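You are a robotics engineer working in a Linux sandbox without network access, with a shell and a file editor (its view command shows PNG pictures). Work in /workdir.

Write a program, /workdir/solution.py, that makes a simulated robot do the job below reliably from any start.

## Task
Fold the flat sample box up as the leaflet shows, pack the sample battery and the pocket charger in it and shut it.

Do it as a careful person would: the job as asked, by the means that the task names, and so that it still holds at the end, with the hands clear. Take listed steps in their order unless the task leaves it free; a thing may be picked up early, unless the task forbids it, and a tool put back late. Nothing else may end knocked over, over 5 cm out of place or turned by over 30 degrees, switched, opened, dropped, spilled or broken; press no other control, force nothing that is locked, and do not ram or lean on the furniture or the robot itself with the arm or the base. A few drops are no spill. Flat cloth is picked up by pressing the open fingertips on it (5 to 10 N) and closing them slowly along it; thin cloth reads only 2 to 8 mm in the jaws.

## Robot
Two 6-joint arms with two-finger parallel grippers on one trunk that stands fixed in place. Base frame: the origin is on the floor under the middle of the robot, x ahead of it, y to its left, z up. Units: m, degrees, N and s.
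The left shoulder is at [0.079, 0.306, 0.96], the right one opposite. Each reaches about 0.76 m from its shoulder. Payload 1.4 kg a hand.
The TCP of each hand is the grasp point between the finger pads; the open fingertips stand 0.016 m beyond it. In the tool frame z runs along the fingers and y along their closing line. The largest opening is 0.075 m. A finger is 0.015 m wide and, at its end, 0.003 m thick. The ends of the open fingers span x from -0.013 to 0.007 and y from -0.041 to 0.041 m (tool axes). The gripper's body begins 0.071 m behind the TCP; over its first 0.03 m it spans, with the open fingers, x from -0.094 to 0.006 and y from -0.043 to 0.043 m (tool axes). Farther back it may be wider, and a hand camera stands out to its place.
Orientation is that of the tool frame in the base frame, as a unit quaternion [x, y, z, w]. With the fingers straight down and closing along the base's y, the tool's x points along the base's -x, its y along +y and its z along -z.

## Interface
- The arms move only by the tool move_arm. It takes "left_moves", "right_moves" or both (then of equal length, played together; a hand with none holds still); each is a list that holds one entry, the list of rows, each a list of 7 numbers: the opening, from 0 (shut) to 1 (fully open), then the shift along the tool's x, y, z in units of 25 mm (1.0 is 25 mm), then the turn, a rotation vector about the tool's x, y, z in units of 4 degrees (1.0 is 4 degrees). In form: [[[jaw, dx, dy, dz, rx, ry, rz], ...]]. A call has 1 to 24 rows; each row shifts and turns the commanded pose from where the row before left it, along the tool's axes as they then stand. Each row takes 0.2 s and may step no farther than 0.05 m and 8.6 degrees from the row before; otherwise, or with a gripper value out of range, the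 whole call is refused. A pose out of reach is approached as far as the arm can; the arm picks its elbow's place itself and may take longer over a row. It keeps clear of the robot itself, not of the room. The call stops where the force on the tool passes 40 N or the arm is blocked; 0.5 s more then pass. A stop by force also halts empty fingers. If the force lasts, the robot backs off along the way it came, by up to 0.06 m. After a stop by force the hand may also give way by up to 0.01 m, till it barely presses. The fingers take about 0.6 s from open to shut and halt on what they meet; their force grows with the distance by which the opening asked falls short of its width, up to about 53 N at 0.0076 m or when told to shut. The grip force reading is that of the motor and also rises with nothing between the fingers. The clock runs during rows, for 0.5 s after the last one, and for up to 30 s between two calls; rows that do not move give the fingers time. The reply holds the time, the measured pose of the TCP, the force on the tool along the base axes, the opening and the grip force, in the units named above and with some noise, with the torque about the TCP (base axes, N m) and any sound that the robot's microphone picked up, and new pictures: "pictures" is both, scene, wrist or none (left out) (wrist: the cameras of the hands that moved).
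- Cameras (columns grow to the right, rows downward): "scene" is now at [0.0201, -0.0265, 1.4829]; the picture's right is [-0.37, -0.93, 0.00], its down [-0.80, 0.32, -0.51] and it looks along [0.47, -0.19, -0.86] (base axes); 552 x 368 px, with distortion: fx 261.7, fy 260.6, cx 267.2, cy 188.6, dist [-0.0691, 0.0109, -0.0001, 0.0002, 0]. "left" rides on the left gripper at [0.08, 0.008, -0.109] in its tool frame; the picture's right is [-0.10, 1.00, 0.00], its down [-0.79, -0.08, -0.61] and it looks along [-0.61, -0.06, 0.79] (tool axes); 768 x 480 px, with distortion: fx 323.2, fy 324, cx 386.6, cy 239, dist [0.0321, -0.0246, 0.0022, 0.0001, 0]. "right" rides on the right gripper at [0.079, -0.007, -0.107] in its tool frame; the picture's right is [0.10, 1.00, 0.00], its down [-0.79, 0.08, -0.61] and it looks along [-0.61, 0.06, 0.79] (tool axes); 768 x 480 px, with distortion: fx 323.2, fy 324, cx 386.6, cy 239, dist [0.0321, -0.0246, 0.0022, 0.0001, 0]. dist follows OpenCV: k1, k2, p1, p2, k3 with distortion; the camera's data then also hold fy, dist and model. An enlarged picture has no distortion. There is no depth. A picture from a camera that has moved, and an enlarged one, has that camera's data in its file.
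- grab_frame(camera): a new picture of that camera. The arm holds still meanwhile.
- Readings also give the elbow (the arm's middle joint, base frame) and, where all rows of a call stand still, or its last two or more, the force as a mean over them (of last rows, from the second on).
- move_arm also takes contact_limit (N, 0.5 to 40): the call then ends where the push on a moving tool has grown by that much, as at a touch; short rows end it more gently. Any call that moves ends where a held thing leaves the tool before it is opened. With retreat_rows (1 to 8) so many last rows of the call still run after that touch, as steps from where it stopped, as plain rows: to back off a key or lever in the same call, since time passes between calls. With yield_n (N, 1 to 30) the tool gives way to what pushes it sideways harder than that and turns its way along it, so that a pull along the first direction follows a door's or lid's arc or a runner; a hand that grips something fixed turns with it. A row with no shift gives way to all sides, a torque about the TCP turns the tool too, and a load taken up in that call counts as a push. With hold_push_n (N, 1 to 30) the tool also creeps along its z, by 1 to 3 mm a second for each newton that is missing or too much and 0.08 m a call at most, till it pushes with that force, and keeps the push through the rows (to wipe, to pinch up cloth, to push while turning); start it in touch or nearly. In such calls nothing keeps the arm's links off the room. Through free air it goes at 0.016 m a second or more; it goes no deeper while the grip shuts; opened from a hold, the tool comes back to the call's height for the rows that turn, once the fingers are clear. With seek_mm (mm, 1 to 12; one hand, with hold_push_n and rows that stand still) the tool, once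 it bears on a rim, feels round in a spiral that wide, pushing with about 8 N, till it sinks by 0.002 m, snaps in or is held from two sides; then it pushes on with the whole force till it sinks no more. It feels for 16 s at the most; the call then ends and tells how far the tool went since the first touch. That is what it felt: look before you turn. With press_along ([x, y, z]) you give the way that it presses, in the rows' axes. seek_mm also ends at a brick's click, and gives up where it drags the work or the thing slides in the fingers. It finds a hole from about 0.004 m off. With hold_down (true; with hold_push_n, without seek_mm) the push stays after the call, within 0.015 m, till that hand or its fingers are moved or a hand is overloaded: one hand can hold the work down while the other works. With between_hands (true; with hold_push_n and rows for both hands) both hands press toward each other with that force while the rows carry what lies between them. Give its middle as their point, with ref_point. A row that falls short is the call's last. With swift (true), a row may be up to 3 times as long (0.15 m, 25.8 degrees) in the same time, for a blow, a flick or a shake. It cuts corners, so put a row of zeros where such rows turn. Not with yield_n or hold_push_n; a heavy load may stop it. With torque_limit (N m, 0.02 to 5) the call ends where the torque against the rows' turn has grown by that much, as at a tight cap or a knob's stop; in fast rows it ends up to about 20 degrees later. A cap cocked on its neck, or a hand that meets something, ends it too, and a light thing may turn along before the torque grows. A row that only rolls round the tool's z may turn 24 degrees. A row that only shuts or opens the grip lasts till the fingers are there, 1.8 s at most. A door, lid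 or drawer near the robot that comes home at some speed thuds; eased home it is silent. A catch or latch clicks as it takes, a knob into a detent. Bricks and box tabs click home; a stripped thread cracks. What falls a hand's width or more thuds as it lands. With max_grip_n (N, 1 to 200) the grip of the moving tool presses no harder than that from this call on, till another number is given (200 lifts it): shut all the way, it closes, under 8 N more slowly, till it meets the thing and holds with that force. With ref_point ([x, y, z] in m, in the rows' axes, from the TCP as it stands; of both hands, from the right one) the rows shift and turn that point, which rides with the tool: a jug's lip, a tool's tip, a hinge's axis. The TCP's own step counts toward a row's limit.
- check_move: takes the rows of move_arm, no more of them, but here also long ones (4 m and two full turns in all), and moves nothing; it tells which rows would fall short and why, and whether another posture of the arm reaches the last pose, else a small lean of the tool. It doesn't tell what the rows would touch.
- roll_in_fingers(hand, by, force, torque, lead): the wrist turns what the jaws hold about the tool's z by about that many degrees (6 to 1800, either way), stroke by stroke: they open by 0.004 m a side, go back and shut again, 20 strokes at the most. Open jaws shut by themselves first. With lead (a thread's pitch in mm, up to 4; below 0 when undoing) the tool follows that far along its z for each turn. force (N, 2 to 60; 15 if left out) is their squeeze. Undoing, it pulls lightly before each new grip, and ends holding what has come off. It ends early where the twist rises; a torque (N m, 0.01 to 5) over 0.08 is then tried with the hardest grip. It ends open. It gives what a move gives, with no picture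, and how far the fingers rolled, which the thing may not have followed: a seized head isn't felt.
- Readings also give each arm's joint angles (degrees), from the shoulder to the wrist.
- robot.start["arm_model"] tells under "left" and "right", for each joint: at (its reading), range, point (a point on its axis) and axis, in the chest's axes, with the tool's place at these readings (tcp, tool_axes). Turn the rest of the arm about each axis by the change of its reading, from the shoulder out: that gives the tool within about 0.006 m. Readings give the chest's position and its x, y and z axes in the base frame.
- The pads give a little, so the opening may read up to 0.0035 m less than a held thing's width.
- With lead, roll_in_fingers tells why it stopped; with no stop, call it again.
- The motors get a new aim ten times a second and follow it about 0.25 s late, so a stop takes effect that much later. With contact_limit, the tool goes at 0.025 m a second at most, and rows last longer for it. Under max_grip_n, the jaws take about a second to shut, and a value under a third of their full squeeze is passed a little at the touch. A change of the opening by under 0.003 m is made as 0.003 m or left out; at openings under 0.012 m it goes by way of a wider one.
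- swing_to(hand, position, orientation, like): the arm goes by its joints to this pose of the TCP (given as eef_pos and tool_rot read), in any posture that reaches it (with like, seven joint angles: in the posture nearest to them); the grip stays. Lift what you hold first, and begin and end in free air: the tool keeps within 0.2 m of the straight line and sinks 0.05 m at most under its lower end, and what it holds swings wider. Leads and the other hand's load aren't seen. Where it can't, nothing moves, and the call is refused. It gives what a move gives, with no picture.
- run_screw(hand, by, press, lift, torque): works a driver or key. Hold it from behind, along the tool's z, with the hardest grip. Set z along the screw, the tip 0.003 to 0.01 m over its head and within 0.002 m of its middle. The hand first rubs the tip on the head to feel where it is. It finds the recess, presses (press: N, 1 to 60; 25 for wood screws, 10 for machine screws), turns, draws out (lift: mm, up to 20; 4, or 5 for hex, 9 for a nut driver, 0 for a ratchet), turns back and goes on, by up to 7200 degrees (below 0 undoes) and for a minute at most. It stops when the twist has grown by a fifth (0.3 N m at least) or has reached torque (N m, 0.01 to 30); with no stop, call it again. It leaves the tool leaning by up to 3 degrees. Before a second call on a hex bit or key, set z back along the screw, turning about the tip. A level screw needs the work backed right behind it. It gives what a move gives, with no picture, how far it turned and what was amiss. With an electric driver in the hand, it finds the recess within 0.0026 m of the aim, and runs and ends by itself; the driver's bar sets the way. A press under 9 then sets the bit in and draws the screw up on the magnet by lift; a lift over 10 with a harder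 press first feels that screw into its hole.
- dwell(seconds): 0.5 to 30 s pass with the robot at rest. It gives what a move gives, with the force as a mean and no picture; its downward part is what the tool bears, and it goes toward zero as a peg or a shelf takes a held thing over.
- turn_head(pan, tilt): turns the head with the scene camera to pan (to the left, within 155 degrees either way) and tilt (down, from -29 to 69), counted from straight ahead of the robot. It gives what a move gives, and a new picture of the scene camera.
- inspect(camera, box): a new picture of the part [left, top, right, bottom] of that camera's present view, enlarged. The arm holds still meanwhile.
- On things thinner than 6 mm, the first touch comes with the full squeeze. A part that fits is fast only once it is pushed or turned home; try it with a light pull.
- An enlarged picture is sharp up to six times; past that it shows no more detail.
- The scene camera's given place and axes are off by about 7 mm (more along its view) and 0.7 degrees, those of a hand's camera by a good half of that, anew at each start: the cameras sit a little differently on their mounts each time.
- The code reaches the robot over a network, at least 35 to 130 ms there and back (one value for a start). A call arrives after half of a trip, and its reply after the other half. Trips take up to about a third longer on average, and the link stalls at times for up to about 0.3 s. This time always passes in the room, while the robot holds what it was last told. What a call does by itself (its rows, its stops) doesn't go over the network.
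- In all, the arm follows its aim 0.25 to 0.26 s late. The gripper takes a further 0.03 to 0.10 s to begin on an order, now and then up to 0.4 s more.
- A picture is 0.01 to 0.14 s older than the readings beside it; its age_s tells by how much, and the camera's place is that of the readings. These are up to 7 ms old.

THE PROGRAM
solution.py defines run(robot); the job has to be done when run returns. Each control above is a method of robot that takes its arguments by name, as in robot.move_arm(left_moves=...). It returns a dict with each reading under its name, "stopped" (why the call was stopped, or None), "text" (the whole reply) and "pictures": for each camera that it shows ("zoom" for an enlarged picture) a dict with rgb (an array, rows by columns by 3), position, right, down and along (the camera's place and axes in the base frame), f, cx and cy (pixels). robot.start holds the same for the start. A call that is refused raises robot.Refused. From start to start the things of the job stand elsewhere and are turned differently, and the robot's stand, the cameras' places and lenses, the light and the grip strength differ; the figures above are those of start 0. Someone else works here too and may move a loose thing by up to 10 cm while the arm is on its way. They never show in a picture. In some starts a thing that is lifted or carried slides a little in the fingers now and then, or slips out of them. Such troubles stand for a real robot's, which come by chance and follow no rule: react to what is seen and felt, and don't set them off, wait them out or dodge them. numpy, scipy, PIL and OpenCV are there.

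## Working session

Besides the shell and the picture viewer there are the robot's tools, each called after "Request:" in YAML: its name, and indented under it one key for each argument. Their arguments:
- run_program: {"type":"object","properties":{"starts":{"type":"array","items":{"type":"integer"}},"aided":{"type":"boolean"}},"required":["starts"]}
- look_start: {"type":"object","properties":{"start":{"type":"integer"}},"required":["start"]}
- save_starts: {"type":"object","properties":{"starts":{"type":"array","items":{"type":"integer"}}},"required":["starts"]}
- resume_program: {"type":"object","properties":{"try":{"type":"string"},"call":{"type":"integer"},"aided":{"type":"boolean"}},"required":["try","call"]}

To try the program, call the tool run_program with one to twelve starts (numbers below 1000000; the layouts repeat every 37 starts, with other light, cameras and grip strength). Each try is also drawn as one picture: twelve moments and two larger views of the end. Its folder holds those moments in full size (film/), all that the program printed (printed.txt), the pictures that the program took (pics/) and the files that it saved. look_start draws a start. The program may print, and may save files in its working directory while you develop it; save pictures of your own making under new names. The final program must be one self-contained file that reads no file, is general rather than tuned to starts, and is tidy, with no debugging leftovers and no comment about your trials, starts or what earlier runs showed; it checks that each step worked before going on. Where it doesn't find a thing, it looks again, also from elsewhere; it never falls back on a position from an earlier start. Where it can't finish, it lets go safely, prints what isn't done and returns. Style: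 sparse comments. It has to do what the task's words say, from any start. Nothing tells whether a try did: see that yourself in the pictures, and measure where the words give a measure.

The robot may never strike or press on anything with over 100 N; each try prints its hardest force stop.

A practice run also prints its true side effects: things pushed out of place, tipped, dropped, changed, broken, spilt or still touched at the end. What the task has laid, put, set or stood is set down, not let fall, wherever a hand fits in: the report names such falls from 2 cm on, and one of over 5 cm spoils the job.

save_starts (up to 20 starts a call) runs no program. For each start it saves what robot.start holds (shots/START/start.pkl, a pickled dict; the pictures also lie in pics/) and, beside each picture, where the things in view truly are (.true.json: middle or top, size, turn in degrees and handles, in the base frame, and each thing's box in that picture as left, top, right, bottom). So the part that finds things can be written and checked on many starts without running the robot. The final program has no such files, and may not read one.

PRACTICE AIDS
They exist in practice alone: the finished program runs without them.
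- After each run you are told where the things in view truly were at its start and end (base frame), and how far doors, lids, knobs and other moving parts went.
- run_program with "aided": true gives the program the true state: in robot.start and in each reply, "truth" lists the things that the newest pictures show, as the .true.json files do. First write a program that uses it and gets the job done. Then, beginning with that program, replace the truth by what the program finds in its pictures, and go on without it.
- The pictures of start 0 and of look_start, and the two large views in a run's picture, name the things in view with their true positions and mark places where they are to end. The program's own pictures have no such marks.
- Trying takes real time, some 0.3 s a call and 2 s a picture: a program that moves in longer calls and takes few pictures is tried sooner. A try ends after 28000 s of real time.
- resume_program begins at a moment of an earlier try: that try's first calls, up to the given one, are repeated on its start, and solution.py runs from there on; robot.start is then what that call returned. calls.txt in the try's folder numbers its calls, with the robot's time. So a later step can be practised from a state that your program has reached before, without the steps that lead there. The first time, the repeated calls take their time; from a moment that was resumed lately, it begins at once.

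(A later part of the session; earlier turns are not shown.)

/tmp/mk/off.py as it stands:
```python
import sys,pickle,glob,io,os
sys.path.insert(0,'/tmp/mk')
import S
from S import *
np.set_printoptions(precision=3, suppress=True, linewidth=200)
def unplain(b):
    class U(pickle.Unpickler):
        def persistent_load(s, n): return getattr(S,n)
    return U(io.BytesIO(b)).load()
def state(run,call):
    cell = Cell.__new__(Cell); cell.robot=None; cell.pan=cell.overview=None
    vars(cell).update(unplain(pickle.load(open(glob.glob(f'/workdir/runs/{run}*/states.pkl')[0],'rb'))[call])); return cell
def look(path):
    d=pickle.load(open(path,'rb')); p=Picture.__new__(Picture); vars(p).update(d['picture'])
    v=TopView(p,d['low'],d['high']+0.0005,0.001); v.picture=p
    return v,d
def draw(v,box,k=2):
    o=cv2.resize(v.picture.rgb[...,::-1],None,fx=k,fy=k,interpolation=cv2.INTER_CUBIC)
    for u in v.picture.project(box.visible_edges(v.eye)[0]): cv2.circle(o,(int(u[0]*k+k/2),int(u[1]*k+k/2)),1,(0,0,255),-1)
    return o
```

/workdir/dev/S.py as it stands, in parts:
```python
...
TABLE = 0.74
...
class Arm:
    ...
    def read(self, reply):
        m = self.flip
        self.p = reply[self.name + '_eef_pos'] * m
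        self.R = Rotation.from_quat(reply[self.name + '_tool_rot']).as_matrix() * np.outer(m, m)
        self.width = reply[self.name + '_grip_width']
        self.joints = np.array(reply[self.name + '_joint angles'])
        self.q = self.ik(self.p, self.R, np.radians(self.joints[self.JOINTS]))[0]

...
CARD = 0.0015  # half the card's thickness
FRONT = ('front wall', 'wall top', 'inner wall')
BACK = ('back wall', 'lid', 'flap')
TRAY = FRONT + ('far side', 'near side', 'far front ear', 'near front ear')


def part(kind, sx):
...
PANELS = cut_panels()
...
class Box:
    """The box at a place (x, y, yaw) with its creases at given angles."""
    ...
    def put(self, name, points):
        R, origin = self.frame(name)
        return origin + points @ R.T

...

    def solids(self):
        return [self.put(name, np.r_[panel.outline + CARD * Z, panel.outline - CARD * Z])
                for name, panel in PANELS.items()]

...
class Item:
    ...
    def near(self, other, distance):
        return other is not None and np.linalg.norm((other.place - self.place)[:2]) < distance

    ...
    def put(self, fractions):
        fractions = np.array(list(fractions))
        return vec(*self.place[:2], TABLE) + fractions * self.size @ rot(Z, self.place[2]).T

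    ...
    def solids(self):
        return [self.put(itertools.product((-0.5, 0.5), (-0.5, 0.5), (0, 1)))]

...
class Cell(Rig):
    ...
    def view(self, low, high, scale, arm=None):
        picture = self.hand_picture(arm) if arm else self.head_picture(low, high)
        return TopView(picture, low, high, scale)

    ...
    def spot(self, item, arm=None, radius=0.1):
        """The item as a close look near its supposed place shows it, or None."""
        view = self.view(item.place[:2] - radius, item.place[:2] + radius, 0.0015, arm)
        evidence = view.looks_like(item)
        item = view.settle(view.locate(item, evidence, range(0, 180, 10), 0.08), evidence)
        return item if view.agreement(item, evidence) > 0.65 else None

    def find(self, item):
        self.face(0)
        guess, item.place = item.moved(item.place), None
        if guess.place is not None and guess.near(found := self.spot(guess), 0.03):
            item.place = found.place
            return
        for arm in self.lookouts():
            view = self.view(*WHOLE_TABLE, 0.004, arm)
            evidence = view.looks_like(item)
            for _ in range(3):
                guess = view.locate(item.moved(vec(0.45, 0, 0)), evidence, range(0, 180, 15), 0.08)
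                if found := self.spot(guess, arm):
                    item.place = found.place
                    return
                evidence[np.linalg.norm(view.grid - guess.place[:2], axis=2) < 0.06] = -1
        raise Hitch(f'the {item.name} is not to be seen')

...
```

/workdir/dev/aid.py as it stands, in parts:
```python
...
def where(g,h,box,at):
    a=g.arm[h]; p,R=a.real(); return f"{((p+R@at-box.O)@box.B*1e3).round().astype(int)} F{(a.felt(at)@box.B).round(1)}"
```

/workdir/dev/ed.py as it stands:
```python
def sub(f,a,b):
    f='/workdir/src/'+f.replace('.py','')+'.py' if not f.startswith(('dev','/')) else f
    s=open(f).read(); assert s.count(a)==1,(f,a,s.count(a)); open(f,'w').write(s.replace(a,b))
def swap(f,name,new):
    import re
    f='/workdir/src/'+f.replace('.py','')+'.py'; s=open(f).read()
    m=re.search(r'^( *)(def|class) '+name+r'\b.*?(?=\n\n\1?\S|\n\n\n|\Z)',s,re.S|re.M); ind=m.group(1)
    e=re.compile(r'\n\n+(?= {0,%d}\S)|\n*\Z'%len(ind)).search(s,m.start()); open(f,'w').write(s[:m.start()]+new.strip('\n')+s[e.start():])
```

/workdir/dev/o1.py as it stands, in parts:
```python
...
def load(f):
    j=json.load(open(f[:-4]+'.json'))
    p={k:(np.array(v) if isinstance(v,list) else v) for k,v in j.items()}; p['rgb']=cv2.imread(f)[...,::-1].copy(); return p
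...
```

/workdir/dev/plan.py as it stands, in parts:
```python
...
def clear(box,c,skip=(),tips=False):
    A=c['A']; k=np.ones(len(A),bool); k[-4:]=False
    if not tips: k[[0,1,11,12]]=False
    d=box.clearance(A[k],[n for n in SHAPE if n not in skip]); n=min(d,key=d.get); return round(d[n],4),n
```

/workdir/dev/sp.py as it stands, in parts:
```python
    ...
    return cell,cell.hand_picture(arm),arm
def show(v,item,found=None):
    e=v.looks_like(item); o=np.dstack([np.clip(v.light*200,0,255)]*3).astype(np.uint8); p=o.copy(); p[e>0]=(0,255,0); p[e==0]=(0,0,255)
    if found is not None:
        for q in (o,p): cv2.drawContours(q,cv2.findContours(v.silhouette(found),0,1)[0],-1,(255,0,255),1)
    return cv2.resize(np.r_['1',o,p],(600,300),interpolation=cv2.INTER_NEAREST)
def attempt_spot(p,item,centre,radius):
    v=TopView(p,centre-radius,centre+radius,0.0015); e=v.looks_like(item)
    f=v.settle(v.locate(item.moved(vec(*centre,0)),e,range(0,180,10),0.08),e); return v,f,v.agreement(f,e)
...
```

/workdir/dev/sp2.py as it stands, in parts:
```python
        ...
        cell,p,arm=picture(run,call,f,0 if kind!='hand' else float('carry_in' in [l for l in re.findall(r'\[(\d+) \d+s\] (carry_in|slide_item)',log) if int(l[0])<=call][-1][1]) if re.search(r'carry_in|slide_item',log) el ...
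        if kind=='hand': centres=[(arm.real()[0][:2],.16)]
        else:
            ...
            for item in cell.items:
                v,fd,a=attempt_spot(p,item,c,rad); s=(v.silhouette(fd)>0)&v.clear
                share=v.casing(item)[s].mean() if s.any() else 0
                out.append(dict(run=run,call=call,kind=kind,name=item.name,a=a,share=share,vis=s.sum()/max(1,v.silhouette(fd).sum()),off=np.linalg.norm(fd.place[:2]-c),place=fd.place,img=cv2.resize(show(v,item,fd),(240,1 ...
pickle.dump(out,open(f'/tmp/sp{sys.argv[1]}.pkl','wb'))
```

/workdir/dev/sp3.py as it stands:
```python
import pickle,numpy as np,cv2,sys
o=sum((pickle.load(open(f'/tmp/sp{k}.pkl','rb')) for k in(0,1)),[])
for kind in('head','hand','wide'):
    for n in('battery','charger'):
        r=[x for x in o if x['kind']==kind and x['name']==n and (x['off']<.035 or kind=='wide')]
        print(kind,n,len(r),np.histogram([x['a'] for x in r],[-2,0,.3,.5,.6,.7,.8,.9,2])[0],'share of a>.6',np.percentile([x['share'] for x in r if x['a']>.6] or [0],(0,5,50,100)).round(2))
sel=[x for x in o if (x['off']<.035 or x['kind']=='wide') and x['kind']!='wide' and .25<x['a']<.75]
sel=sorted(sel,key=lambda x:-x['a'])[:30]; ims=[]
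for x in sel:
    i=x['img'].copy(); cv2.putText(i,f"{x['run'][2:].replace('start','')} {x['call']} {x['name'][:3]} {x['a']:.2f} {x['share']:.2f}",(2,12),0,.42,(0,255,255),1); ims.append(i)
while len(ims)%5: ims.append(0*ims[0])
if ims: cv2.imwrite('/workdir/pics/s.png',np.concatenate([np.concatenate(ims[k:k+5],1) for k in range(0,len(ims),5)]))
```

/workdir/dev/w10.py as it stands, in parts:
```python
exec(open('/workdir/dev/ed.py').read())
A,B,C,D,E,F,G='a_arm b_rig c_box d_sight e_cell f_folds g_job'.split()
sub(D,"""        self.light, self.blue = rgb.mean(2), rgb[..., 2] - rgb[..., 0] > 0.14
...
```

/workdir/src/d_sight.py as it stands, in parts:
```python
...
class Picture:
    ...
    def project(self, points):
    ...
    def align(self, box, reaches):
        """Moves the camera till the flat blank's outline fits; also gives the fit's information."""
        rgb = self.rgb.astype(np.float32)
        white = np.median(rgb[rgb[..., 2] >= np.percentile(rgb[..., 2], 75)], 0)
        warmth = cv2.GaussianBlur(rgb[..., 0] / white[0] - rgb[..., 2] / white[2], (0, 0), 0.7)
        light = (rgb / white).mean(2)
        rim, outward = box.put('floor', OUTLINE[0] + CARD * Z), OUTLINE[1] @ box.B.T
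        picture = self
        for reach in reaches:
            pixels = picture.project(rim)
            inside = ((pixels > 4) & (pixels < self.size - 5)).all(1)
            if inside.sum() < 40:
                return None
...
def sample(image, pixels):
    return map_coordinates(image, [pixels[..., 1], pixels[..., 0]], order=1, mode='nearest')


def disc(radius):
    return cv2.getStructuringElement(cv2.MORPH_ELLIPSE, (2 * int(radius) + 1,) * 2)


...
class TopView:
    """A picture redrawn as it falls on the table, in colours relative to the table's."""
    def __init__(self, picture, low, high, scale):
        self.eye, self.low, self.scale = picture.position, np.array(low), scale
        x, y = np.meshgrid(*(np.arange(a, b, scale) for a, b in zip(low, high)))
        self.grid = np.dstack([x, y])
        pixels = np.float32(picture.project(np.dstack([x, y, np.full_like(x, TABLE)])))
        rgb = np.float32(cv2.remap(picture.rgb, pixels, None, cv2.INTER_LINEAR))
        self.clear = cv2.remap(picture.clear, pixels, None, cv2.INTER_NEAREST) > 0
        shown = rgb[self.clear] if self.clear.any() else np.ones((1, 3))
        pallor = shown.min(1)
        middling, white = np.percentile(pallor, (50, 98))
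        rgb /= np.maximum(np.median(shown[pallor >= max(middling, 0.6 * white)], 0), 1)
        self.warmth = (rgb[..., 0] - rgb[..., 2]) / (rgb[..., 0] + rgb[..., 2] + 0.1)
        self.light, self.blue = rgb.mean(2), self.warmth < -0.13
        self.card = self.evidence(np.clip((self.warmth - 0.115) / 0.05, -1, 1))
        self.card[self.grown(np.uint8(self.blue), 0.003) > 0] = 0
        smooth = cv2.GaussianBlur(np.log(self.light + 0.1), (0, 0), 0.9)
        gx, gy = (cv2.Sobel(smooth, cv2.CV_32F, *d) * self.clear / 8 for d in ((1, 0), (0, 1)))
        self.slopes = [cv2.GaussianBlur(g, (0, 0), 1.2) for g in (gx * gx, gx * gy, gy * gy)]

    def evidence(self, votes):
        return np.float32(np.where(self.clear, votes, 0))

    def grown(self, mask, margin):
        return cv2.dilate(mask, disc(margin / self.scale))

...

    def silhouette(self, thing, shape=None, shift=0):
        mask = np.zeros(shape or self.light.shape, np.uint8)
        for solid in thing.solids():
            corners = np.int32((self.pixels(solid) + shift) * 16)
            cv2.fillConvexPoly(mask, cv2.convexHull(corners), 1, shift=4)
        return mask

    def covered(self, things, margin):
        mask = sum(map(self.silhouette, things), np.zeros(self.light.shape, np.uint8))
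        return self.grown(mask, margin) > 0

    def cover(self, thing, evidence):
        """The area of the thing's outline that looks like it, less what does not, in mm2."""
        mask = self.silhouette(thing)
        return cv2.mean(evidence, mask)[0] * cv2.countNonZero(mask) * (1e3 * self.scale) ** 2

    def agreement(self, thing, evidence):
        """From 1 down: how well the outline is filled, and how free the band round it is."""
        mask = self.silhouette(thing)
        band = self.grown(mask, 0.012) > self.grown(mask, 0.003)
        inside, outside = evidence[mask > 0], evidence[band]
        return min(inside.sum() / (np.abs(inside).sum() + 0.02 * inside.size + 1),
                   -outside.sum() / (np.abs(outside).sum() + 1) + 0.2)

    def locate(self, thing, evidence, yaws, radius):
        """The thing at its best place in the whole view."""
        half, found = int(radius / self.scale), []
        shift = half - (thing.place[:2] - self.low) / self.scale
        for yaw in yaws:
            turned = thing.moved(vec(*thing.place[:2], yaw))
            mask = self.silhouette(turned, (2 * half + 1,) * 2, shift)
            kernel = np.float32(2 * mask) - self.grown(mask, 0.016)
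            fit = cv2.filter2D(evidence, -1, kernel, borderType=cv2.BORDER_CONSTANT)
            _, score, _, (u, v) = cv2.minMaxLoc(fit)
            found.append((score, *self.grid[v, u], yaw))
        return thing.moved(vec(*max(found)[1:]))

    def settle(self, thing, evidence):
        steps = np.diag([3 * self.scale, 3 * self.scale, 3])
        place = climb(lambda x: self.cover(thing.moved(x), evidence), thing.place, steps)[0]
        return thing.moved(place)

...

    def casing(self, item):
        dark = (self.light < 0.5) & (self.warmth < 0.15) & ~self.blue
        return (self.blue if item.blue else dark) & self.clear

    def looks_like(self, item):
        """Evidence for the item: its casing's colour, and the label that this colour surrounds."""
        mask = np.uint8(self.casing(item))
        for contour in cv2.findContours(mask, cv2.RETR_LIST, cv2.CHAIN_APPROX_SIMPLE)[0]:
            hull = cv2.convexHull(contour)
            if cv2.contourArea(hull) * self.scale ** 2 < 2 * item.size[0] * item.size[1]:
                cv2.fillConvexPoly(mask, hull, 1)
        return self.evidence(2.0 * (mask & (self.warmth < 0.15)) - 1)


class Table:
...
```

View /workdir/pics/s.png

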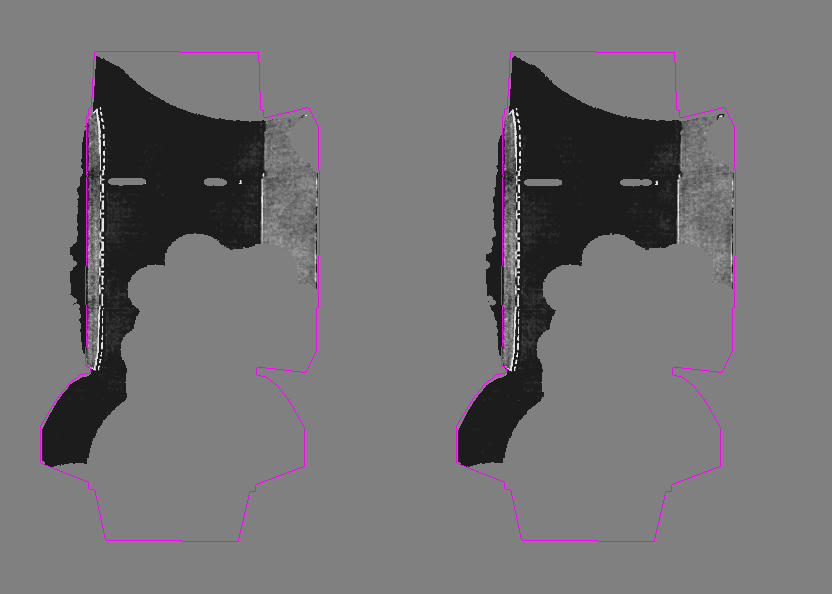

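```bash
cd /workdir && cat > dev/w11.py <<'P'
exec(open('/workdir/dev/ed.py').read())
A,B,C,D,E,F,G='a_arm b_rig c_box d_sight e_cell f_folds g_job'.split()
sub(D,"""        shown = rgb[self.clear] if self.clear.any() else np.ones((1, 3))
        pallor = shown.min(1)
        middling, white = np.percentile(pallor, (50, 98))
        rgb /= np.maximum(np.median(shown[pallor >= max(middling, 0.6 * white)], 0), 1)
        self.warmth = (rgb[..., 0] - rgb[..., 2]) / (rgb[..., 0] + rgb[..., 2] + 0.1)
""","""        rgb /= white_of(rgb[self.clear]) if self.clear.any() else 1
        self.warmth = warmth_of(rgb)
""")
sub(D,"""def disc(radius):""",'''def warmth_of(rgb):
    return (rgb[..., 0] - rgb[..., 2]) / (rgb[..., 0] + rgb[..., 2] + 0.1)


def white_of(colours):
    """The colour of the table or a label: pale, and cooler than the card."""
    pallor = colours.min(1)
    pale = colours[pallor >= 0.6 * np.percentile(pallor, 98)]
    warmth = warmth_of(pale)
    return np.maximum(np.percentile(pale[warmth < np.percentile(warmth, 10) + 0.08], 60, 0), 1)


def disc(radius):''')
sub(D,"""        white = np.median(rgb[rgb[..., 2] >= np.percentile(rgb[..., 2], 75)], 0)
""","""        white = white_of(rgb[::3, ::3].reshape(-1, 3))
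""")
swap(D,'casing','''
    def casing(self, item):
        dark = (self.light < 0.5) & (self.warmth < 0.15) & ~self.blue
        return (self.blue if item.blue else dark) & self.clear

    def enclosed(self, casing):
        """A casing's colour, filled in with the label that it surrounds."""
        mask = np.uint8(casing)
        for contour in cv2.findContours(mask, cv2.RETR_LIST, cv2.CHAIN_APPROX_SIMPLE)[0]:
            hull = cv2.convexHull(contour)
            if cv2.contourArea(hull) * self.scale ** 2 < 0.008:
                cv2.fillConvexPoly(mask, hull, 1)
        return mask & (self.warmth < 0.15)
''')
swap(D,'looks_like','''
    def looks_like(self, item, box):
        """Evidence for the item; there is none against it where the box's walls may hide it."""
        casing = self.casing(item)
        if not item.blue:
            casing &= self.grown(self.enclosed(self.blue), 0.003) == 0
        mask = self.enclosed(casing)
        walls = self.silhouette(box.solids(WALLS))
        return self.evidence(np.where(mask, 1, walls - 1.0))

    def shows(self, item, evidence):
        outline = self.silhouette(item.solids()) > 0
        share = self.casing(item)[outline].sum() / ((evidence[outline] != 0).sum() + 1)
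        seen = (evidence[outline] > 0).sum() * self.scale ** 2 / (item.size[0] * item.size[1])
        return self.agreement(item, evidence) > 0.6 and 0.15 < share < 0.8 and seen > 0.4
''')
sub(D,"""    def silhouette(self, thing, shape=None, shift=0):
        mask = np.zeros(shape or self.light.shape, np.uint8)
        for solid in thing.solids():""","""    def silhouette(self, solids, shape=None, shift=0):
        mask = np.zeros(shape or self.light.shape, np.uint8)
        for solid in solids:""")
sub(D,"""        mask = sum(map(self.silhouette, things), np.zeros(self.light.shape, np.uint8))
        return self.grown(mask, margin) > 0""","""        solids = [solid for thing in things for solid in thing.solids()]
        return self.grown(self.silhouette(solids), margin) > 0""")
s=open('/workdir/src/d_sight.py').read().replace("self.silhouette(thing)","self.silhouette(thing.solids())").replace("self.silhouette(turned,","self.silhouette(turned.solids(),"); open('/workdir/src/d_sight.py','w').write(s)
sub(C,"""    def solids(self):
        return [self.put(name, np.r_[panel.outline + CARD * Z, panel.outline - CARD * Z])
                for name, panel in PANELS.items()]""","""    def solids(self, names=PANELS):
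        outlines = {name: PANELS[name].outline for name in names}
        return [self.put(name, np.r_[outline + CARD * Z, outline - CARD * Z])
                for name, outline in outlines.items()]""")
sub(C,"""TRAY = FRONT + ('far side', 'near side', 'far front ear', 'near front ear')
""","""TRAY = FRONT + ('far side', 'near side', 'far front ear', 'near front ear')
WALLS = TRAY + ('far back ear', 'near back ear')
""")
sub(E,"""        evidence = view.looks_like(item)
        item = view.settle(view.locate(item, evidence, range(0, 180, 10), 0.08), evidence)
        return item if view.agreement(item, evidence) > 0.65 else None""","""        evidence = view.looks_like(item, self.box)
        item = view.settle(view.locate(item, evidence, range(0, 180, 10), 0.08), evidence)
        return item if view.shows(item, evidence) else None""")
sub(E,"""            evidence = view.looks_like(item)
            for _ in range(3):""","""            evidence = view.looks_like(item, self.box)
            for _ in range(3):""")
sub(E,"                if found := self.spot(guess, arm):","                if guess.near(found := self.spot(guess, arm), 0.03):")
P
python3 dev/w11.py && ./build && cd dev && python3 - <<'P'
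exec(open('/workdir/dev/ed.py').read())
sub('/workdir/dev/sp.py',"def show(v,item,found=None):\n    e=v.looks_like(item)","def show(v,item,found,box):\n    e=v.looks_like(item,box)")
sub('/workdir/dev/sp.py',"v.silhouette(found)","v.silhouette(found.solids())")
sub('/workdir/dev/sp.py',"def attempt_spot(p,item,centre,radius):\n    v=TopView(p,centre-radius,centre+radius,0.0015); e=v.looks_like(item)","def attempt_spot(p,item,centre,radius,box):\n    v=TopView(p,centre-radius,centre+radius,0.0015); v.e=e=v.looks_like(item,box)")
s=open('sp2.py').read().replace("attempt_spot(p,item,c,rad)","attempt_spot(p,item,c,rad,cell.box)").replace("v.silhouette(fd)","v.silhouette(fd.solids())").replace("show(v,item,fd)","show(v,item,fd,cell.box)").replace("a=a,","a=a,ok=v.shows(fd,v.e),")
s=s.replace("        if kind=='hand': centres","        lk=[int(os.path.basename(x)[4:8]) for x in glob.glob(f'/workdir/runs/{run}/look*.pkl')]; lk=[x for x in lk if x<=call]\n        if lk: cell.box=Box(*pickle.load(open(f'/workdir/runs/{run}/look{max(lk):04d}.pkl','rb'))['after'])\n        if kind=='hand': centres")
open('sp2.py','w').write(s)
s=open('sp3.py').read().replace("print(kind,n,len(r),","print(kind,n,len(r),'ok',sum(x['ok'] for x in r),").replace("x['kind']!='wide' and .25<x['a']<.75]","(x['ok'] if x['kind']=='wide' else .25<x['a']<.78 or x['a']>.6 and not x['ok'])]")
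open('sp3.py','w').write(s)
P
(OMP_NUM_THREADS=1 python3 sp2.py 0 & OMP_NUM_THREADS=1 python3 sp2.py 1; wait) 2>&1 | tail; python3 sp3.py
cat > y4.py <<'P'
from off import *
import random
rs=[]
for f in random.Random(0).sample(sorted(glob.glob('/workdir/runs/06[67]*/look*.pkl')),250):
    d=pickle.load(open(f,'rb')); p=Picture.__new__(Picture); vars(p).update(d['picture'])
    x,y=np.meshgrid(*(np.arange(a,b,.002) for a,b in zip(d['low'],d['high']))); px=np.float32(p.project(np.dstack([x,y,np.full_like(x,TABLE)])))
    s=np.float32(cv2.remap(p.rgb,px,None,1))[cv2.remap(p.clear,px,None,0)>0]
    dim,br=np.percentile(s[:,2],(60,90)); old=np.median(s[(s[:,2]>=dim)&(s[:,2]<=br)],0); r=white_of(s)/old; rs.append((r.mean(),(r[0]-r[2])/2))
print(np.percentile(rs,(0,5,50,95,100),0).T)
P
python3 y4.py
```

```text
head battery 133 ok 132 [ 1  0  0  0  4 25 90 13] share of a>.6 [0.26 0.32 0.43 0.47]
head charger 168 ok 148 [  7   0   0  13  10   2   9 127] share of a>.6 [0.31 0.37 0.49 0.55]
hand battery 29 ok 29 [ 0  0  0  0  0  0 25  4] share of a>.6 [0.35 0.36 0.38 0.4 ]
hand charger 23 ok 23 [ 0  0  0  0  0  0 16  7] share of a>.6 [0.32 0.32 0.37 0.43]
wide battery 62 ok 0 [ 1 61  0  0  0  0  0  0] share of a>.6 [0. 0. 0. 0.]
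wide charger 62 ok 1 [16 38  1  1  0  1  1  4] share of a>.6 [0.76 0.79 0.93 0.99]
[[ 0.986  0.989  1.002  1.012  1.018]
 [-0.008 -0.003  0.     0.003  0.003]]
```

View /workdir/pics/s.png

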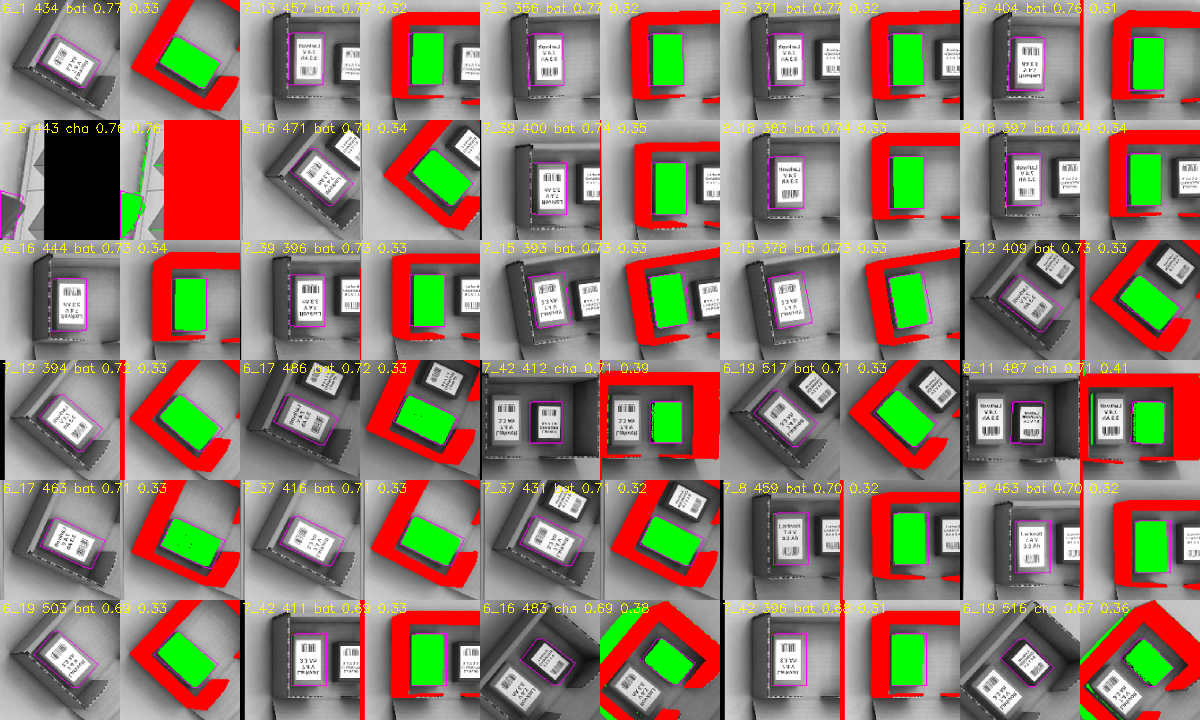

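```bash
cd /workdir; wc -l src/*.py; cat src/a_arm.py src/b_rig.py
```

```text
  255 src/a_arm.py
  214 src/b_rig.py
  173 src/c_box.py
  298 src/d_sight.py
  256 src/e_cell.py
  435 src/f_folds.py
  358 src/g_job.py
 1989 total
"""Fold the flat sample box, pack the battery and the charger in it, and shut it."""
import collections
import contextlib
import copy
import functools
import itertools

import cv2
import numpy as np
from scipy.ndimage import map_coordinates
from scipy.spatial import cKDTree
from scipy.spatial.transform import Rotation

X, Y, Z = np.eye(3)
ZERO = np.zeros(3)
TABLE = 0.74
HANDS = ('left', 'right')
OPENING = 0.075
PINCH = 0.005  # the share of it that holds card firmly
TIP = 0.016 * Z
GENTLY = {'step': 0.012, 'turn': 5}
STIFFNESS = np.array([80, 80, 80, 10, 10, 10.0])


def vec(*values):
    return np.array(values, float)


def unit(v):
    return np.asarray(v, float) / np.linalg.norm(v)


def cross(a, b):
    return np.stack([a[..., 1] * b[..., 2] - a[..., 2] * b[..., 1],
                     a[..., 2] * b[..., 0] - a[..., 0] * b[..., 2],
                     a[..., 0] * b[..., 1] - a[..., 1] * b[..., 0]], -1)


def expm(v):
    return cv2.Rodrigues(np.asarray(v, float))[0]


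def logm(R):
    return Rotation.from_matrix(R).as_rotvec()


def rot(axis, degrees):
    return expm(axis * np.radians(degrees))


def sincos(degrees):
    return np.sin(np.radians(degrees)), np.cos(np.radians(degrees))


def wrap(degrees, period=360):
    return (degrees + period / 2) % period - period / 2


def tool(azimuth, tilt=0, roll=0):
    """Fingers down, the hand's camera looking toward azimuth, fingers tilted that way."""
    return rot(Z, azimuth) @ rot(Y, -tilt) @ np.diag([-1.0, 1, -1]) @ rot(Z, roll)


def tool_axes(x, z):
    return np.c_[x, cross(z, x), z]


def climb(score, x, steps, rounds=4):
    """Pattern search for the highest score, with steps that halve from round to round."""
    best = score(x)
    for size in 0.5 ** np.arange(rounds):
        better = True
        while better:
            better = False
            for step in np.vstack([steps, -steps]) * size:
                while (value := score(x + step)) > best:
                    x, best, better = x + step, value, True
    return x, best


class Hitch(Exception):
    """A step cannot go on as planned."""


class Pose:
    """A place for the fingertips (or the point `at` beside them), and the force they exert."""

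    def __init__(self, point, R, jaw=None, force=ZERO, at=ZERO):
        self.tip, self.R, self.jaw, self.force, self.at = point - R @ at, R, jaw, force, at

    def but(self, shift=ZERO, jaw=None, force=ZERO):
        jaw = self.jaw if jaw is None else jaw
        return Pose(self.tip + self.R @ self.at + shift, self.R, jaw, force, self.at)


# The hand and forearm as balls (x, y, z, radius in mm), each set in its own link's frame.
FINGER = np.array([[0, 1, -5, 4], [-5, 3, -15, 6], [2, 4, -28, 5], [-20, 4, -28, 6], [0, 8, -50, 8],
                   [-20, 8, -50, 9], [-40, 8, -52, 7], [-3, 13, -75, 11], [-30, 13, -75, 13],
                   [-57, 13, -75, 13], [-84, 13, -78, 10]]) / 1e3
GUARD = np.array([[-9, 22, -6, 4], [-61, 8, -30, 3]]) / 1e3
PALM = np.array([[x, 23, z, 18] for x in (-74, -44, -14) for z in (-107, -135)]
                + [[-96, 24, -77, 5], [-7, 40, -93, 5], [-75, 48, -93, 4], [-45, 4, -169, 29],
                   [-92, 11, -128, 4], [-26, 18, -147, 10], [30, 0, -140, 9], [50, 8, -135, 8],
                   [88, 3, -137, 19]]) / 1e3
WRIST = np.array([[4, 30, 12, 30], [14, 41, -13, 16], [1, 11, -3, 29], [-13, 38, -12, 20]]) / 1e3
LINK = np.array([[-17, -3, 2, 49], [-80, 12, -78, 20], [-66, -6, -62, 39], [-11, 15, -9, 35],
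                 [19, 0, 6, 47], [-74, 0, -39, 33]]) / 1e3
FOREARM = np.array([[-47, 0, 21, 39], [-104, 0, 25, 38], [-150, 0, 23, 42],
                    [-196, 0, 21, 55]]) / 1e3
UPPER_ARM = np.array([[0, 0, z, r] for z, r in ((110, 34), (145, 36), (180, 44), (220, 60),
                                                (264, 75))]) / 1e3
LOAD = np.array([[x, y, -4, 9] for x in (-35, 0, 35) for y in (-17, 17)]) / 1e3
SOLID = slice(0, -2 * len(GUARD))


def gap(a, b):
    squares = (a[:, None, :3] ** 2).sum(2) + (b[:, :3] ** 2).sum(1) - 2 * a[:, :3] @ b[:, :3].T
    return (np.sqrt(np.maximum(squares, 0)) - a[:, 3:] - b[:, 3]).min()


def trunk_gap(balls):
    dx, dz = balls[:, 0] - 0.166, balls[:, 2] - 0.868
    outside = np.hypot(np.maximum(dx, 0), np.maximum(dz, 0))
    return (outside + np.minimum(np.maximum(dx, dz), 0) - balls[:, 3]).min()


class Arm:
    """Kinematics of one arm, with the learnt difference between its readings and the truth."""
    JOINTS = [0, 1, 3, 4, 5, 6]

    def __init__(self, start, name):
        model, chest = start['arm_model'][name], np.array(start['chest position'])
        at, axis, point, limits = (np.array(model[k])[self.JOINTS]
                                   for k in ('at', 'axis', 'point', 'range'))
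        self.name, self.side, self.flip = name, 1 if name == 'left' else -1, np.ones(3)
        self.at, self.limits = np.radians(at), np.radians(limits + [0.7, -0.7]).T
        self.axis, self.point = np.array([unit(a) for a in axis]), point + chest
        self.tcp = model['tcp'] + chest
        self.R0 = Rotation.from_matrix(np.array(model['tool_axes']).T).as_matrix()
        self.error = np.zeros(9)  # six joint offsets and a shift of the whole arm
        self.doubt = np.diag([.015, .012, .012, .04, .04, .03, .013, .013, .006]) ** 2
        self.mounts, self.sightings = [], 0
        self.read(start)
        self.command, self.aim, self.jaw = (self.p, self.R), self.q, min(1, self.width / OPENING)

    def mirror(self):
        m = self.flip = vec(1, -1, 1)
        self.side, self.axis, self.point = -self.side, -self.axis * m, self.point * m
        (self.tcp, self.R0), (self.p, self.R), self.command = (
            (p * m, R * np.outer(m, m))
            for p, R in ((self.tcp, self.R0), (self.p, self.R), self.command))

    def read(self, reply):
        m = self.flip
        self.p = reply[self.name + '_eef_pos'] * m
        self.R = Rotation.from_quat(reply[self.name + '_tool_rot']).as_matrix() * np.outer(m, m)
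        self.width = reply[self.name + '_grip_width']
        self.joints = np.array(reply[self.name + '_joint angles'])
        self.q = self.ik(self.p, self.R, np.radians(self.joints[self.JOINTS]))[0]

    def fk(self, q):
        R, t, points, axes = np.eye(3), ZERO, np.empty((6, 3)), np.empty((6, 3))
        for k in range(6):
            points[k], axes[k] = R @ self.point[k] + t, R @ self.axis[k]
            R = R @ expm(self.axis[k] * (q[k] - self.at[k]))
            t = points[k] - R @ self.point[k]
        return R @ self.tcp + t, R @ self.R0, points, axes

    def ik(self, p, R, q, offsets=0):
        for _ in range(40):
            tcp, S, points, axes = self.fk(q + offsets)
            miss = np.concatenate([p - tcp, 0.2 * logm(R @ S.T)])
            J = np.vstack([cross(axes, tcp - points).T, 0.2 * axes.T])
            J = J * (np.clip(q + J.T @ miss, *self.limits) != q)
            damping = 1e-5 + 0.1 * np.linalg.norm(miss)
            step = np.linalg.solve(J.T @ J + damping * np.eye(6), J.T @ miss)
            q = np.clip(q + step, *self.limits)
            if step @ step < 1e-7:
                break
        return q, np.linalg.norm(miss)

    def real(self, q=None):
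        p, R = self.fk((self.q if q is None else q) + self.error[:6])[:2]
        return p + R @ TIP + self.error[6:], R

    def lag(self, pose):
        tip, R = self.real()
        return pose.tip - tip + (pose.R - R) @ pose.at

    def solve(self, tip, R, seed=None):
        """The joint readings at which the fingertips truly lie at this pose, and the miss."""
        if seed is None:
            heading = np.arctan2(0.3 - tip[1] * self.side, tip[0] - 0.06)
            seed = np.r_[heading, np.radians([35, 90, 35, 90, 0])]
            roll = logm(self.fk(seed)[1].T @ R)[2] * (self.axis[5] @ self.R0[:, 2])
            seed[5] = np.clip(roll, -1.9, 1.9)
        return self.ik(tip - R @ TIP - self.error[6:], R, seed, self.error[:6])

    def jacobian(self, q, at=ZERO):
        tcp, R, points, axes = self.fk(q + self.error[:6])
        return np.vstack([cross(axes, tcp + R @ (TIP + at) - points).T, axes.T])

    def loaded(self, q, pose):
        """The command under which the soft joints rest at q and exert the pose's force."""
        return np.clip(q + self.jacobian(q, pose.at)[:3].T @ pose.force / STIFFNESS, *self.limits)

    def slack(self, q, command):
        """Roughly how far the hand is from a joint's end or from a straight elbow."""
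        stretch = 0.55 * (1 - np.cos(q[2] / 2)) - 0.004
        return min(0.15 * np.abs(command - self.limits).min(), stretch)

    def felt(self, at=ZERO):
        torque = STIFFNESS * (self.ik(*self.command, self.q)[0] - self.q)
        weight = 1 / vec(1, 1, 1, .12, .12, .12)
        J = self.jacobian(self.q, at)[:3].T
        return np.linalg.lstsq(J * weight[:, None], torque * weight, rcond=None)[0]

    def learn(self, tip, R, noise):
        p, S = self.real()
        H = np.c_[self.jacobian(self.q), np.eye(6)[:, :3]]
        miss = np.r_[tip - p, logm(R @ S.T)]
        spread = H @ self.doubt @ H.T + noise + np.diag([.001] * 3 + [.007] * 3) ** 2
        if miss @ np.linalg.solve(spread, miss) < 60:
            gain = self.doubt @ H.T @ np.linalg.inv(spread)
            self.error, self.doubt = self.error + gain @ miss, self.doubt - gain @ H @ self.doubt
            self.sightings += 1

    def balls(self, q, jaw, true=True):
        """The arm's body, where it truly is or where the robot believes it to be."""
        p, R, points, axes = self.fk(q + self.error[:6] * true)
        width, load = (self.width, LOAD) if self.laden() else (jaw * OPENING, LOAD[:0])
        tip, half, M = p + R @ TIP, R[:, 1] * width / 2, R * [1, -1, 1]
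        forearm = cross(unit(points[3] - points[2]), axes[3])
        wrist, link, fore, upper = (np.c_[cross(y, z), y, z] for y, z in (
            (axes[4], axes[5]), (axes[3], axes[4]), (axes[3], forearm),
            (axes[1], unit(points[2] - points[1]))))
        parts = ((FINGER, tip + half, R), (FINGER, tip - half, M), (PALM, tip, R), (PALM, tip, M),
                 (WRIST, points[4], wrist), (LINK, points[3], link), (FOREARM, points[3], fore),
                 (UPPER_ARM, points[1], upper), (load, tip, R),
                 (GUARD, tip + half, R), (GUARD, tip - half, M))
        centres = np.concatenate([origin + b[:, :3] @ S.T for b, origin, S in parts])
        return np.c_[centres + self.error[6:] * true, np.concatenate([b[:, 3] for b, *_ in parts])]

    def laden(self):
        return self.jaw == 0 and self.width > 0.03

    def body(self, q, jaw, command=None):
        return self.balls(q, jaw), self.balls(q if command is None else command, jaw, False)

    def outline(self):
        """The whole arm as balls, for leaving it out of a picture."""
        joints = self.fk(self.q)[2]
        return np.r_[self.balls(self.q, self.width / OPENING, False)[SOLID],
                     np.c_[np.linspace(joints[1], joints[2], 8), [0.05] * 8],
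                     np.c_[np.linspace(joints[2], joints[3], 8), [0.045] * 8]]
def arms_gap(body, other):
    return min(gap(body[0], other[0]) - 0.004, gap(body[1], other[1]) - 0.01)


def room(body, other, obstacles):
    """How far an arm is from the other arm, the trunk and the obstacles."""
    return min(arms_gap(body, other), trunk_gap(body[1]) - 0.01,
               gap(body[0][SOLID], obstacles) + 0.005)


class Rig:
    """Moves the arms through true poses. Left and right swap when the world is mirrored."""

    def __init__(self, robot):
        self.robot, self.clicks = robot, 0
        self.left, self.right = self.arms = [Arm(robot.start, name) for name in HANDS]

    def obstacles(self):
        return np.zeros((1, 4))

    def other(self, arm):
        return self.right if arm is self.left else self.left

    def call(self, control, **arguments):
        try:
            reply = getattr(self.robot, control)(**arguments)
        except self.robot.Refused as refusal:
            raise Hitch(str(refusal))
        if 'left_eef_pos' in reply:
            for arm in self.arms:
                arm.read(reply)
        self.clicks += str(reply.get('heard')).count('click')
        return reply

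    def wait(self, seconds):
        self.call('dwell', seconds=seconds)

    def legs(self, arm, way, q=None):
        jaw = arm.jaw
        for pose in way:
            q, miss = arm.solve(pose.tip, pose.R, q)
            if miss > 0.02:
                raise Hitch('a pose is out of reach')
            jaw = jaw if pose.jaw is None else pose.jaw
            yield q, arm.loaded(q, pose), jaw

    def rows(self, ways, step, turn):
        """The rows of each arm, each with the aim and command that it leaves behind."""
        length = max(map(len, ways.values()))
        legs = [self.legs(arm, way + way[-1:] * (length - len(way)), arm.aim)
                for arm, way in ways.items()]
        rows, now = {arm: [] for arm in ways}, {arm: arm.command for arm in ways}
        for leg in zip(*legs):
            moves = {}
            for arm, (q, command, jaw) in zip(ways, leg):
                (p, R), (goal, S) = now[arm], arm.fk(command)[:2]
                moves[arm] = q, jaw, goal - p, logm(R.T @ S)
            count = 1 + int(max(max(np.linalg.norm(shift) / step,
                                    np.degrees(np.linalg.norm(spin)) / turn)
                                for _, _, shift, spin in moves.values()))
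            for arm, (q, jaw, shift, spin) in moves.items():
                for _ in range(count):
                    p, R = now[arm]
                    row = np.r_[jaw, R.T @ shift * arm.flip / 0.025 / count,
                                np.degrees(spin) * arm.flip * arm.flip[1] / 4 / count]
                    now[arm] = p + shift / count, R @ expm(spin / count)
                    rows[arm].append((row.tolist(), q, now[arm]))
        return rows

    def go(self, ways, step=0.02, turn=8, **options):
        """Plays a list of poses for each arm in ways, pose by pose together."""
        rows = self.rows(ways, step, turn)
        for first in range(0, max(map(len, rows.values())), 24):
            played = {arm: rows[arm][first:first + 24] for arm in rows}
            moves = {arm.name + '_moves': [[row for row, *_ in played[arm]]] for arm in rows}
            reply = self.call('move_arm', **moves, **options)
            trouble = None
            for arm in rows:
                row, arm.aim, arm.command = played[arm][-1]
                arm.jaw = row[0]
                short = [reply[key] for key in reply if key.startswith(arm.name + ' hand')]
                if short or reply['stopped']:
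                    arm.aim, arm.command = arm.q, (arm.p, arm.R)
                    trouble = reply['stopped'] or short[0]
            if trouble:
                raise Hitch(trouble)

    def arrive(self, goals):
        """Leads the commands on till the fingertips have been drawn level with their goals."""
        leads = dict.fromkeys(goals, ZERO)
        for _ in range(4):
            lags = {arm: arm.lag(pose) * [1, 1, 0] for arm, pose in goals.items()}
            if max(map(np.linalg.norm, lags.values())) < 0.002:
                break
            leads = {arm: leads[arm] + lags[arm].clip(-0.012, 0.012) for arm in goals}
            self.go({arm: [pose.but(leads[arm], force=pose.force)] * 2
                     for arm, pose in goals.items()})

    def track(self, ways, patience=1, ignored=ZERO):
        """Plays the poses one by one, with extra force where the fingers lag; gives that force."""
        extra = dict.fromkeys(ways, ZERO)
        for poses in zip(*ways.values()):
            goals = dict(zip(ways, poses))
            for _ in range(patience):
                self.go({arm: [pose.but(force=pose.force + extra[arm])]
                         for arm, pose in goals.items()}, **GENTLY)
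                lags = [lag - (lag @ ignored) * ignored for lag in map(Arm.lag, ways, poses)]
                for arm, lag in zip(ways, lags):
                    extra[arm] = np.clip(extra[arm] + 200 * lag, -5, 5)
                if np.abs(lags).max() < 0.005:
                    break
        return extra

    def expect(self, arm, pose):
        if np.linalg.norm(arm.lag(pose)) > 0.016:
            raise Hitch('the fingers are off their mark')

    def route(self, arm, goal, jaw):
        """A path of the joints to goal, with detours where the direct one is tight."""
        other, obstacles, random = self.other(arm), self.obstacles(), np.random.default_rng(0)
        other = other.body(other.aim, other.jaw)

        def space(q):
            body = arm.body(q, jaw)
            lowest = (body[0][SOLID, 2] - body[0][SOLID, 3]).min()
            return min(room(body, other, obstacles), lowest - TABLE + 0.005, 0.1 * (q[2] - 0.3))

        def shifted(q, shift):
            tip, R = arm.real(q)
            return arm.solve(tip + shift, R, q)[0]

        def astray(q):
            return shifted(q, random.normal(vec(0, 0.04 * arm.side, 0.06), 0.04))

        def detours():
            yield []
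            for up in np.outer((0.04, 0.08, 0.12, 0.16), Z):
                for shares in ((0.5,), (0.3, 0.85), (0.15, 0.7), (0, 1)):
                    yield [shifted(arm.aim + u * (goal - arm.aim), up) for u in shares]
            for _ in range(60):
                a, b = astray(arm.aim), astray(goal)
                yield [a, b]
                yield [a, np.clip(random.normal(astray((a + b) / 2), 0.15), *arm.limits), b]

        def points(via, step):
            path = [arm.aim, *via, goal]
            return [a + (b - a) * u for a, b in zip(path, path[1:]) for u in
                    np.linspace(0, 1, int(np.abs(b - a) @ [5, 5, 4, 2.5, 2, 1] / step) + 2)[1:]]

        ends = [(arm.real(q)[0], space(q)) for q in (arm.aim, goal)]
        best, best_slack = [], -1
        for via in detours():
            slack = 1
            for q in points(via, 0.25)[:-1]:
                tip = arm.real(q)[0]
                wanted = min(there + 0.15 * np.linalg.norm(tip - end) for end, there in ends)
                slack = min(slack, space(q) - min(0.025, wanted - 0.002))
                if slack < best_slack:
                    break
            if slack > best_slack:
                best, best_slack = via, slack
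            if slack >= 0:
                break
        return points(best, 0.8)

    def travel(self, goals):
        """Takes one arm after the other through free air to its goal."""
        for arm, pose in goals.items():
            q, miss = arm.solve(pose.tip, pose.R)
            if miss > 0.02:
                raise Hitch('a pose is out of reach')
            jaw = arm.jaw if pose.jaw is None else pose.jaw
            path = self.route(arm, q, max(jaw, arm.jaw))
            self.go({arm: [Pose(*arm.real(q), jaw) for q in path]}, step=0.048, turn=8.5)

    def park(self):
        if any(arm.jaw <= PINCH and arm.width > 0.001 for arm in self.arms):
            raise Hitch('something is caught between the fingers')
        for arm in sorted(self.arms, key=lambda arm: -arm.p[2]):
            rest = vec(0.27, 0.5 * arm.side, 0.96)
            if np.linalg.norm(arm.real()[0] - rest) > 0.05:
                self.travel({arm: Pose(rest, tool(0))})

    def reset_commands(self):
        """Makes the robot's commanded poses the ones that are kept here."""
        for arm in self.arms:
            arm.aim, arm.command = arm.q, arm.fk(arm.q)[:2]
            p, R = arm.command
            orientation = Rotation.from_matrix(R * np.outer(arm.flip, arm.flip)).as_quat()
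            self.call('swing_to', hand=arm.name, position=(p * arm.flip).tolist(),
                      orientation=orientation.tolist(), like=arm.joints.tolist())

    def set_down(self, arm):
        tip, R = arm.real()
        for z in np.arange(tip[2], TABLE - 0.015, -0.01):
            self.go({arm: [Pose(vec(*tip[:2], z), R)]})
            if arm.felt()[2] < -5:
                break

    def let_go(self):
        """Sets down and opens what is gripped, and backs both hands off along their fingers."""
        for arm in sorted(self.arms, key=lambda arm: -arm.p[2]):
            if arm.laden():
                with contextlib.suppress(Hitch):
                    self.set_down(arm)
            tip, R = arm.real()
            if tip[2] < TABLE + 0.2 or arm.width > 0.001:
                jaw = min(1, arm.width / OPENING + 0.25) if arm.width > 0.001 else 0
                here, back = Pose(tip, R, jaw), -0.04 * R[:, 2]
                arm.aim = arm.q
                for way in ([Pose(tip, R), here, here, here], [here.but(back)],
                            [here.but(back + 0.03 * Z)]):
                    with contextlib.suppress(Hitch):
                        self.go({arm: way}, max_grip_n=200)
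```

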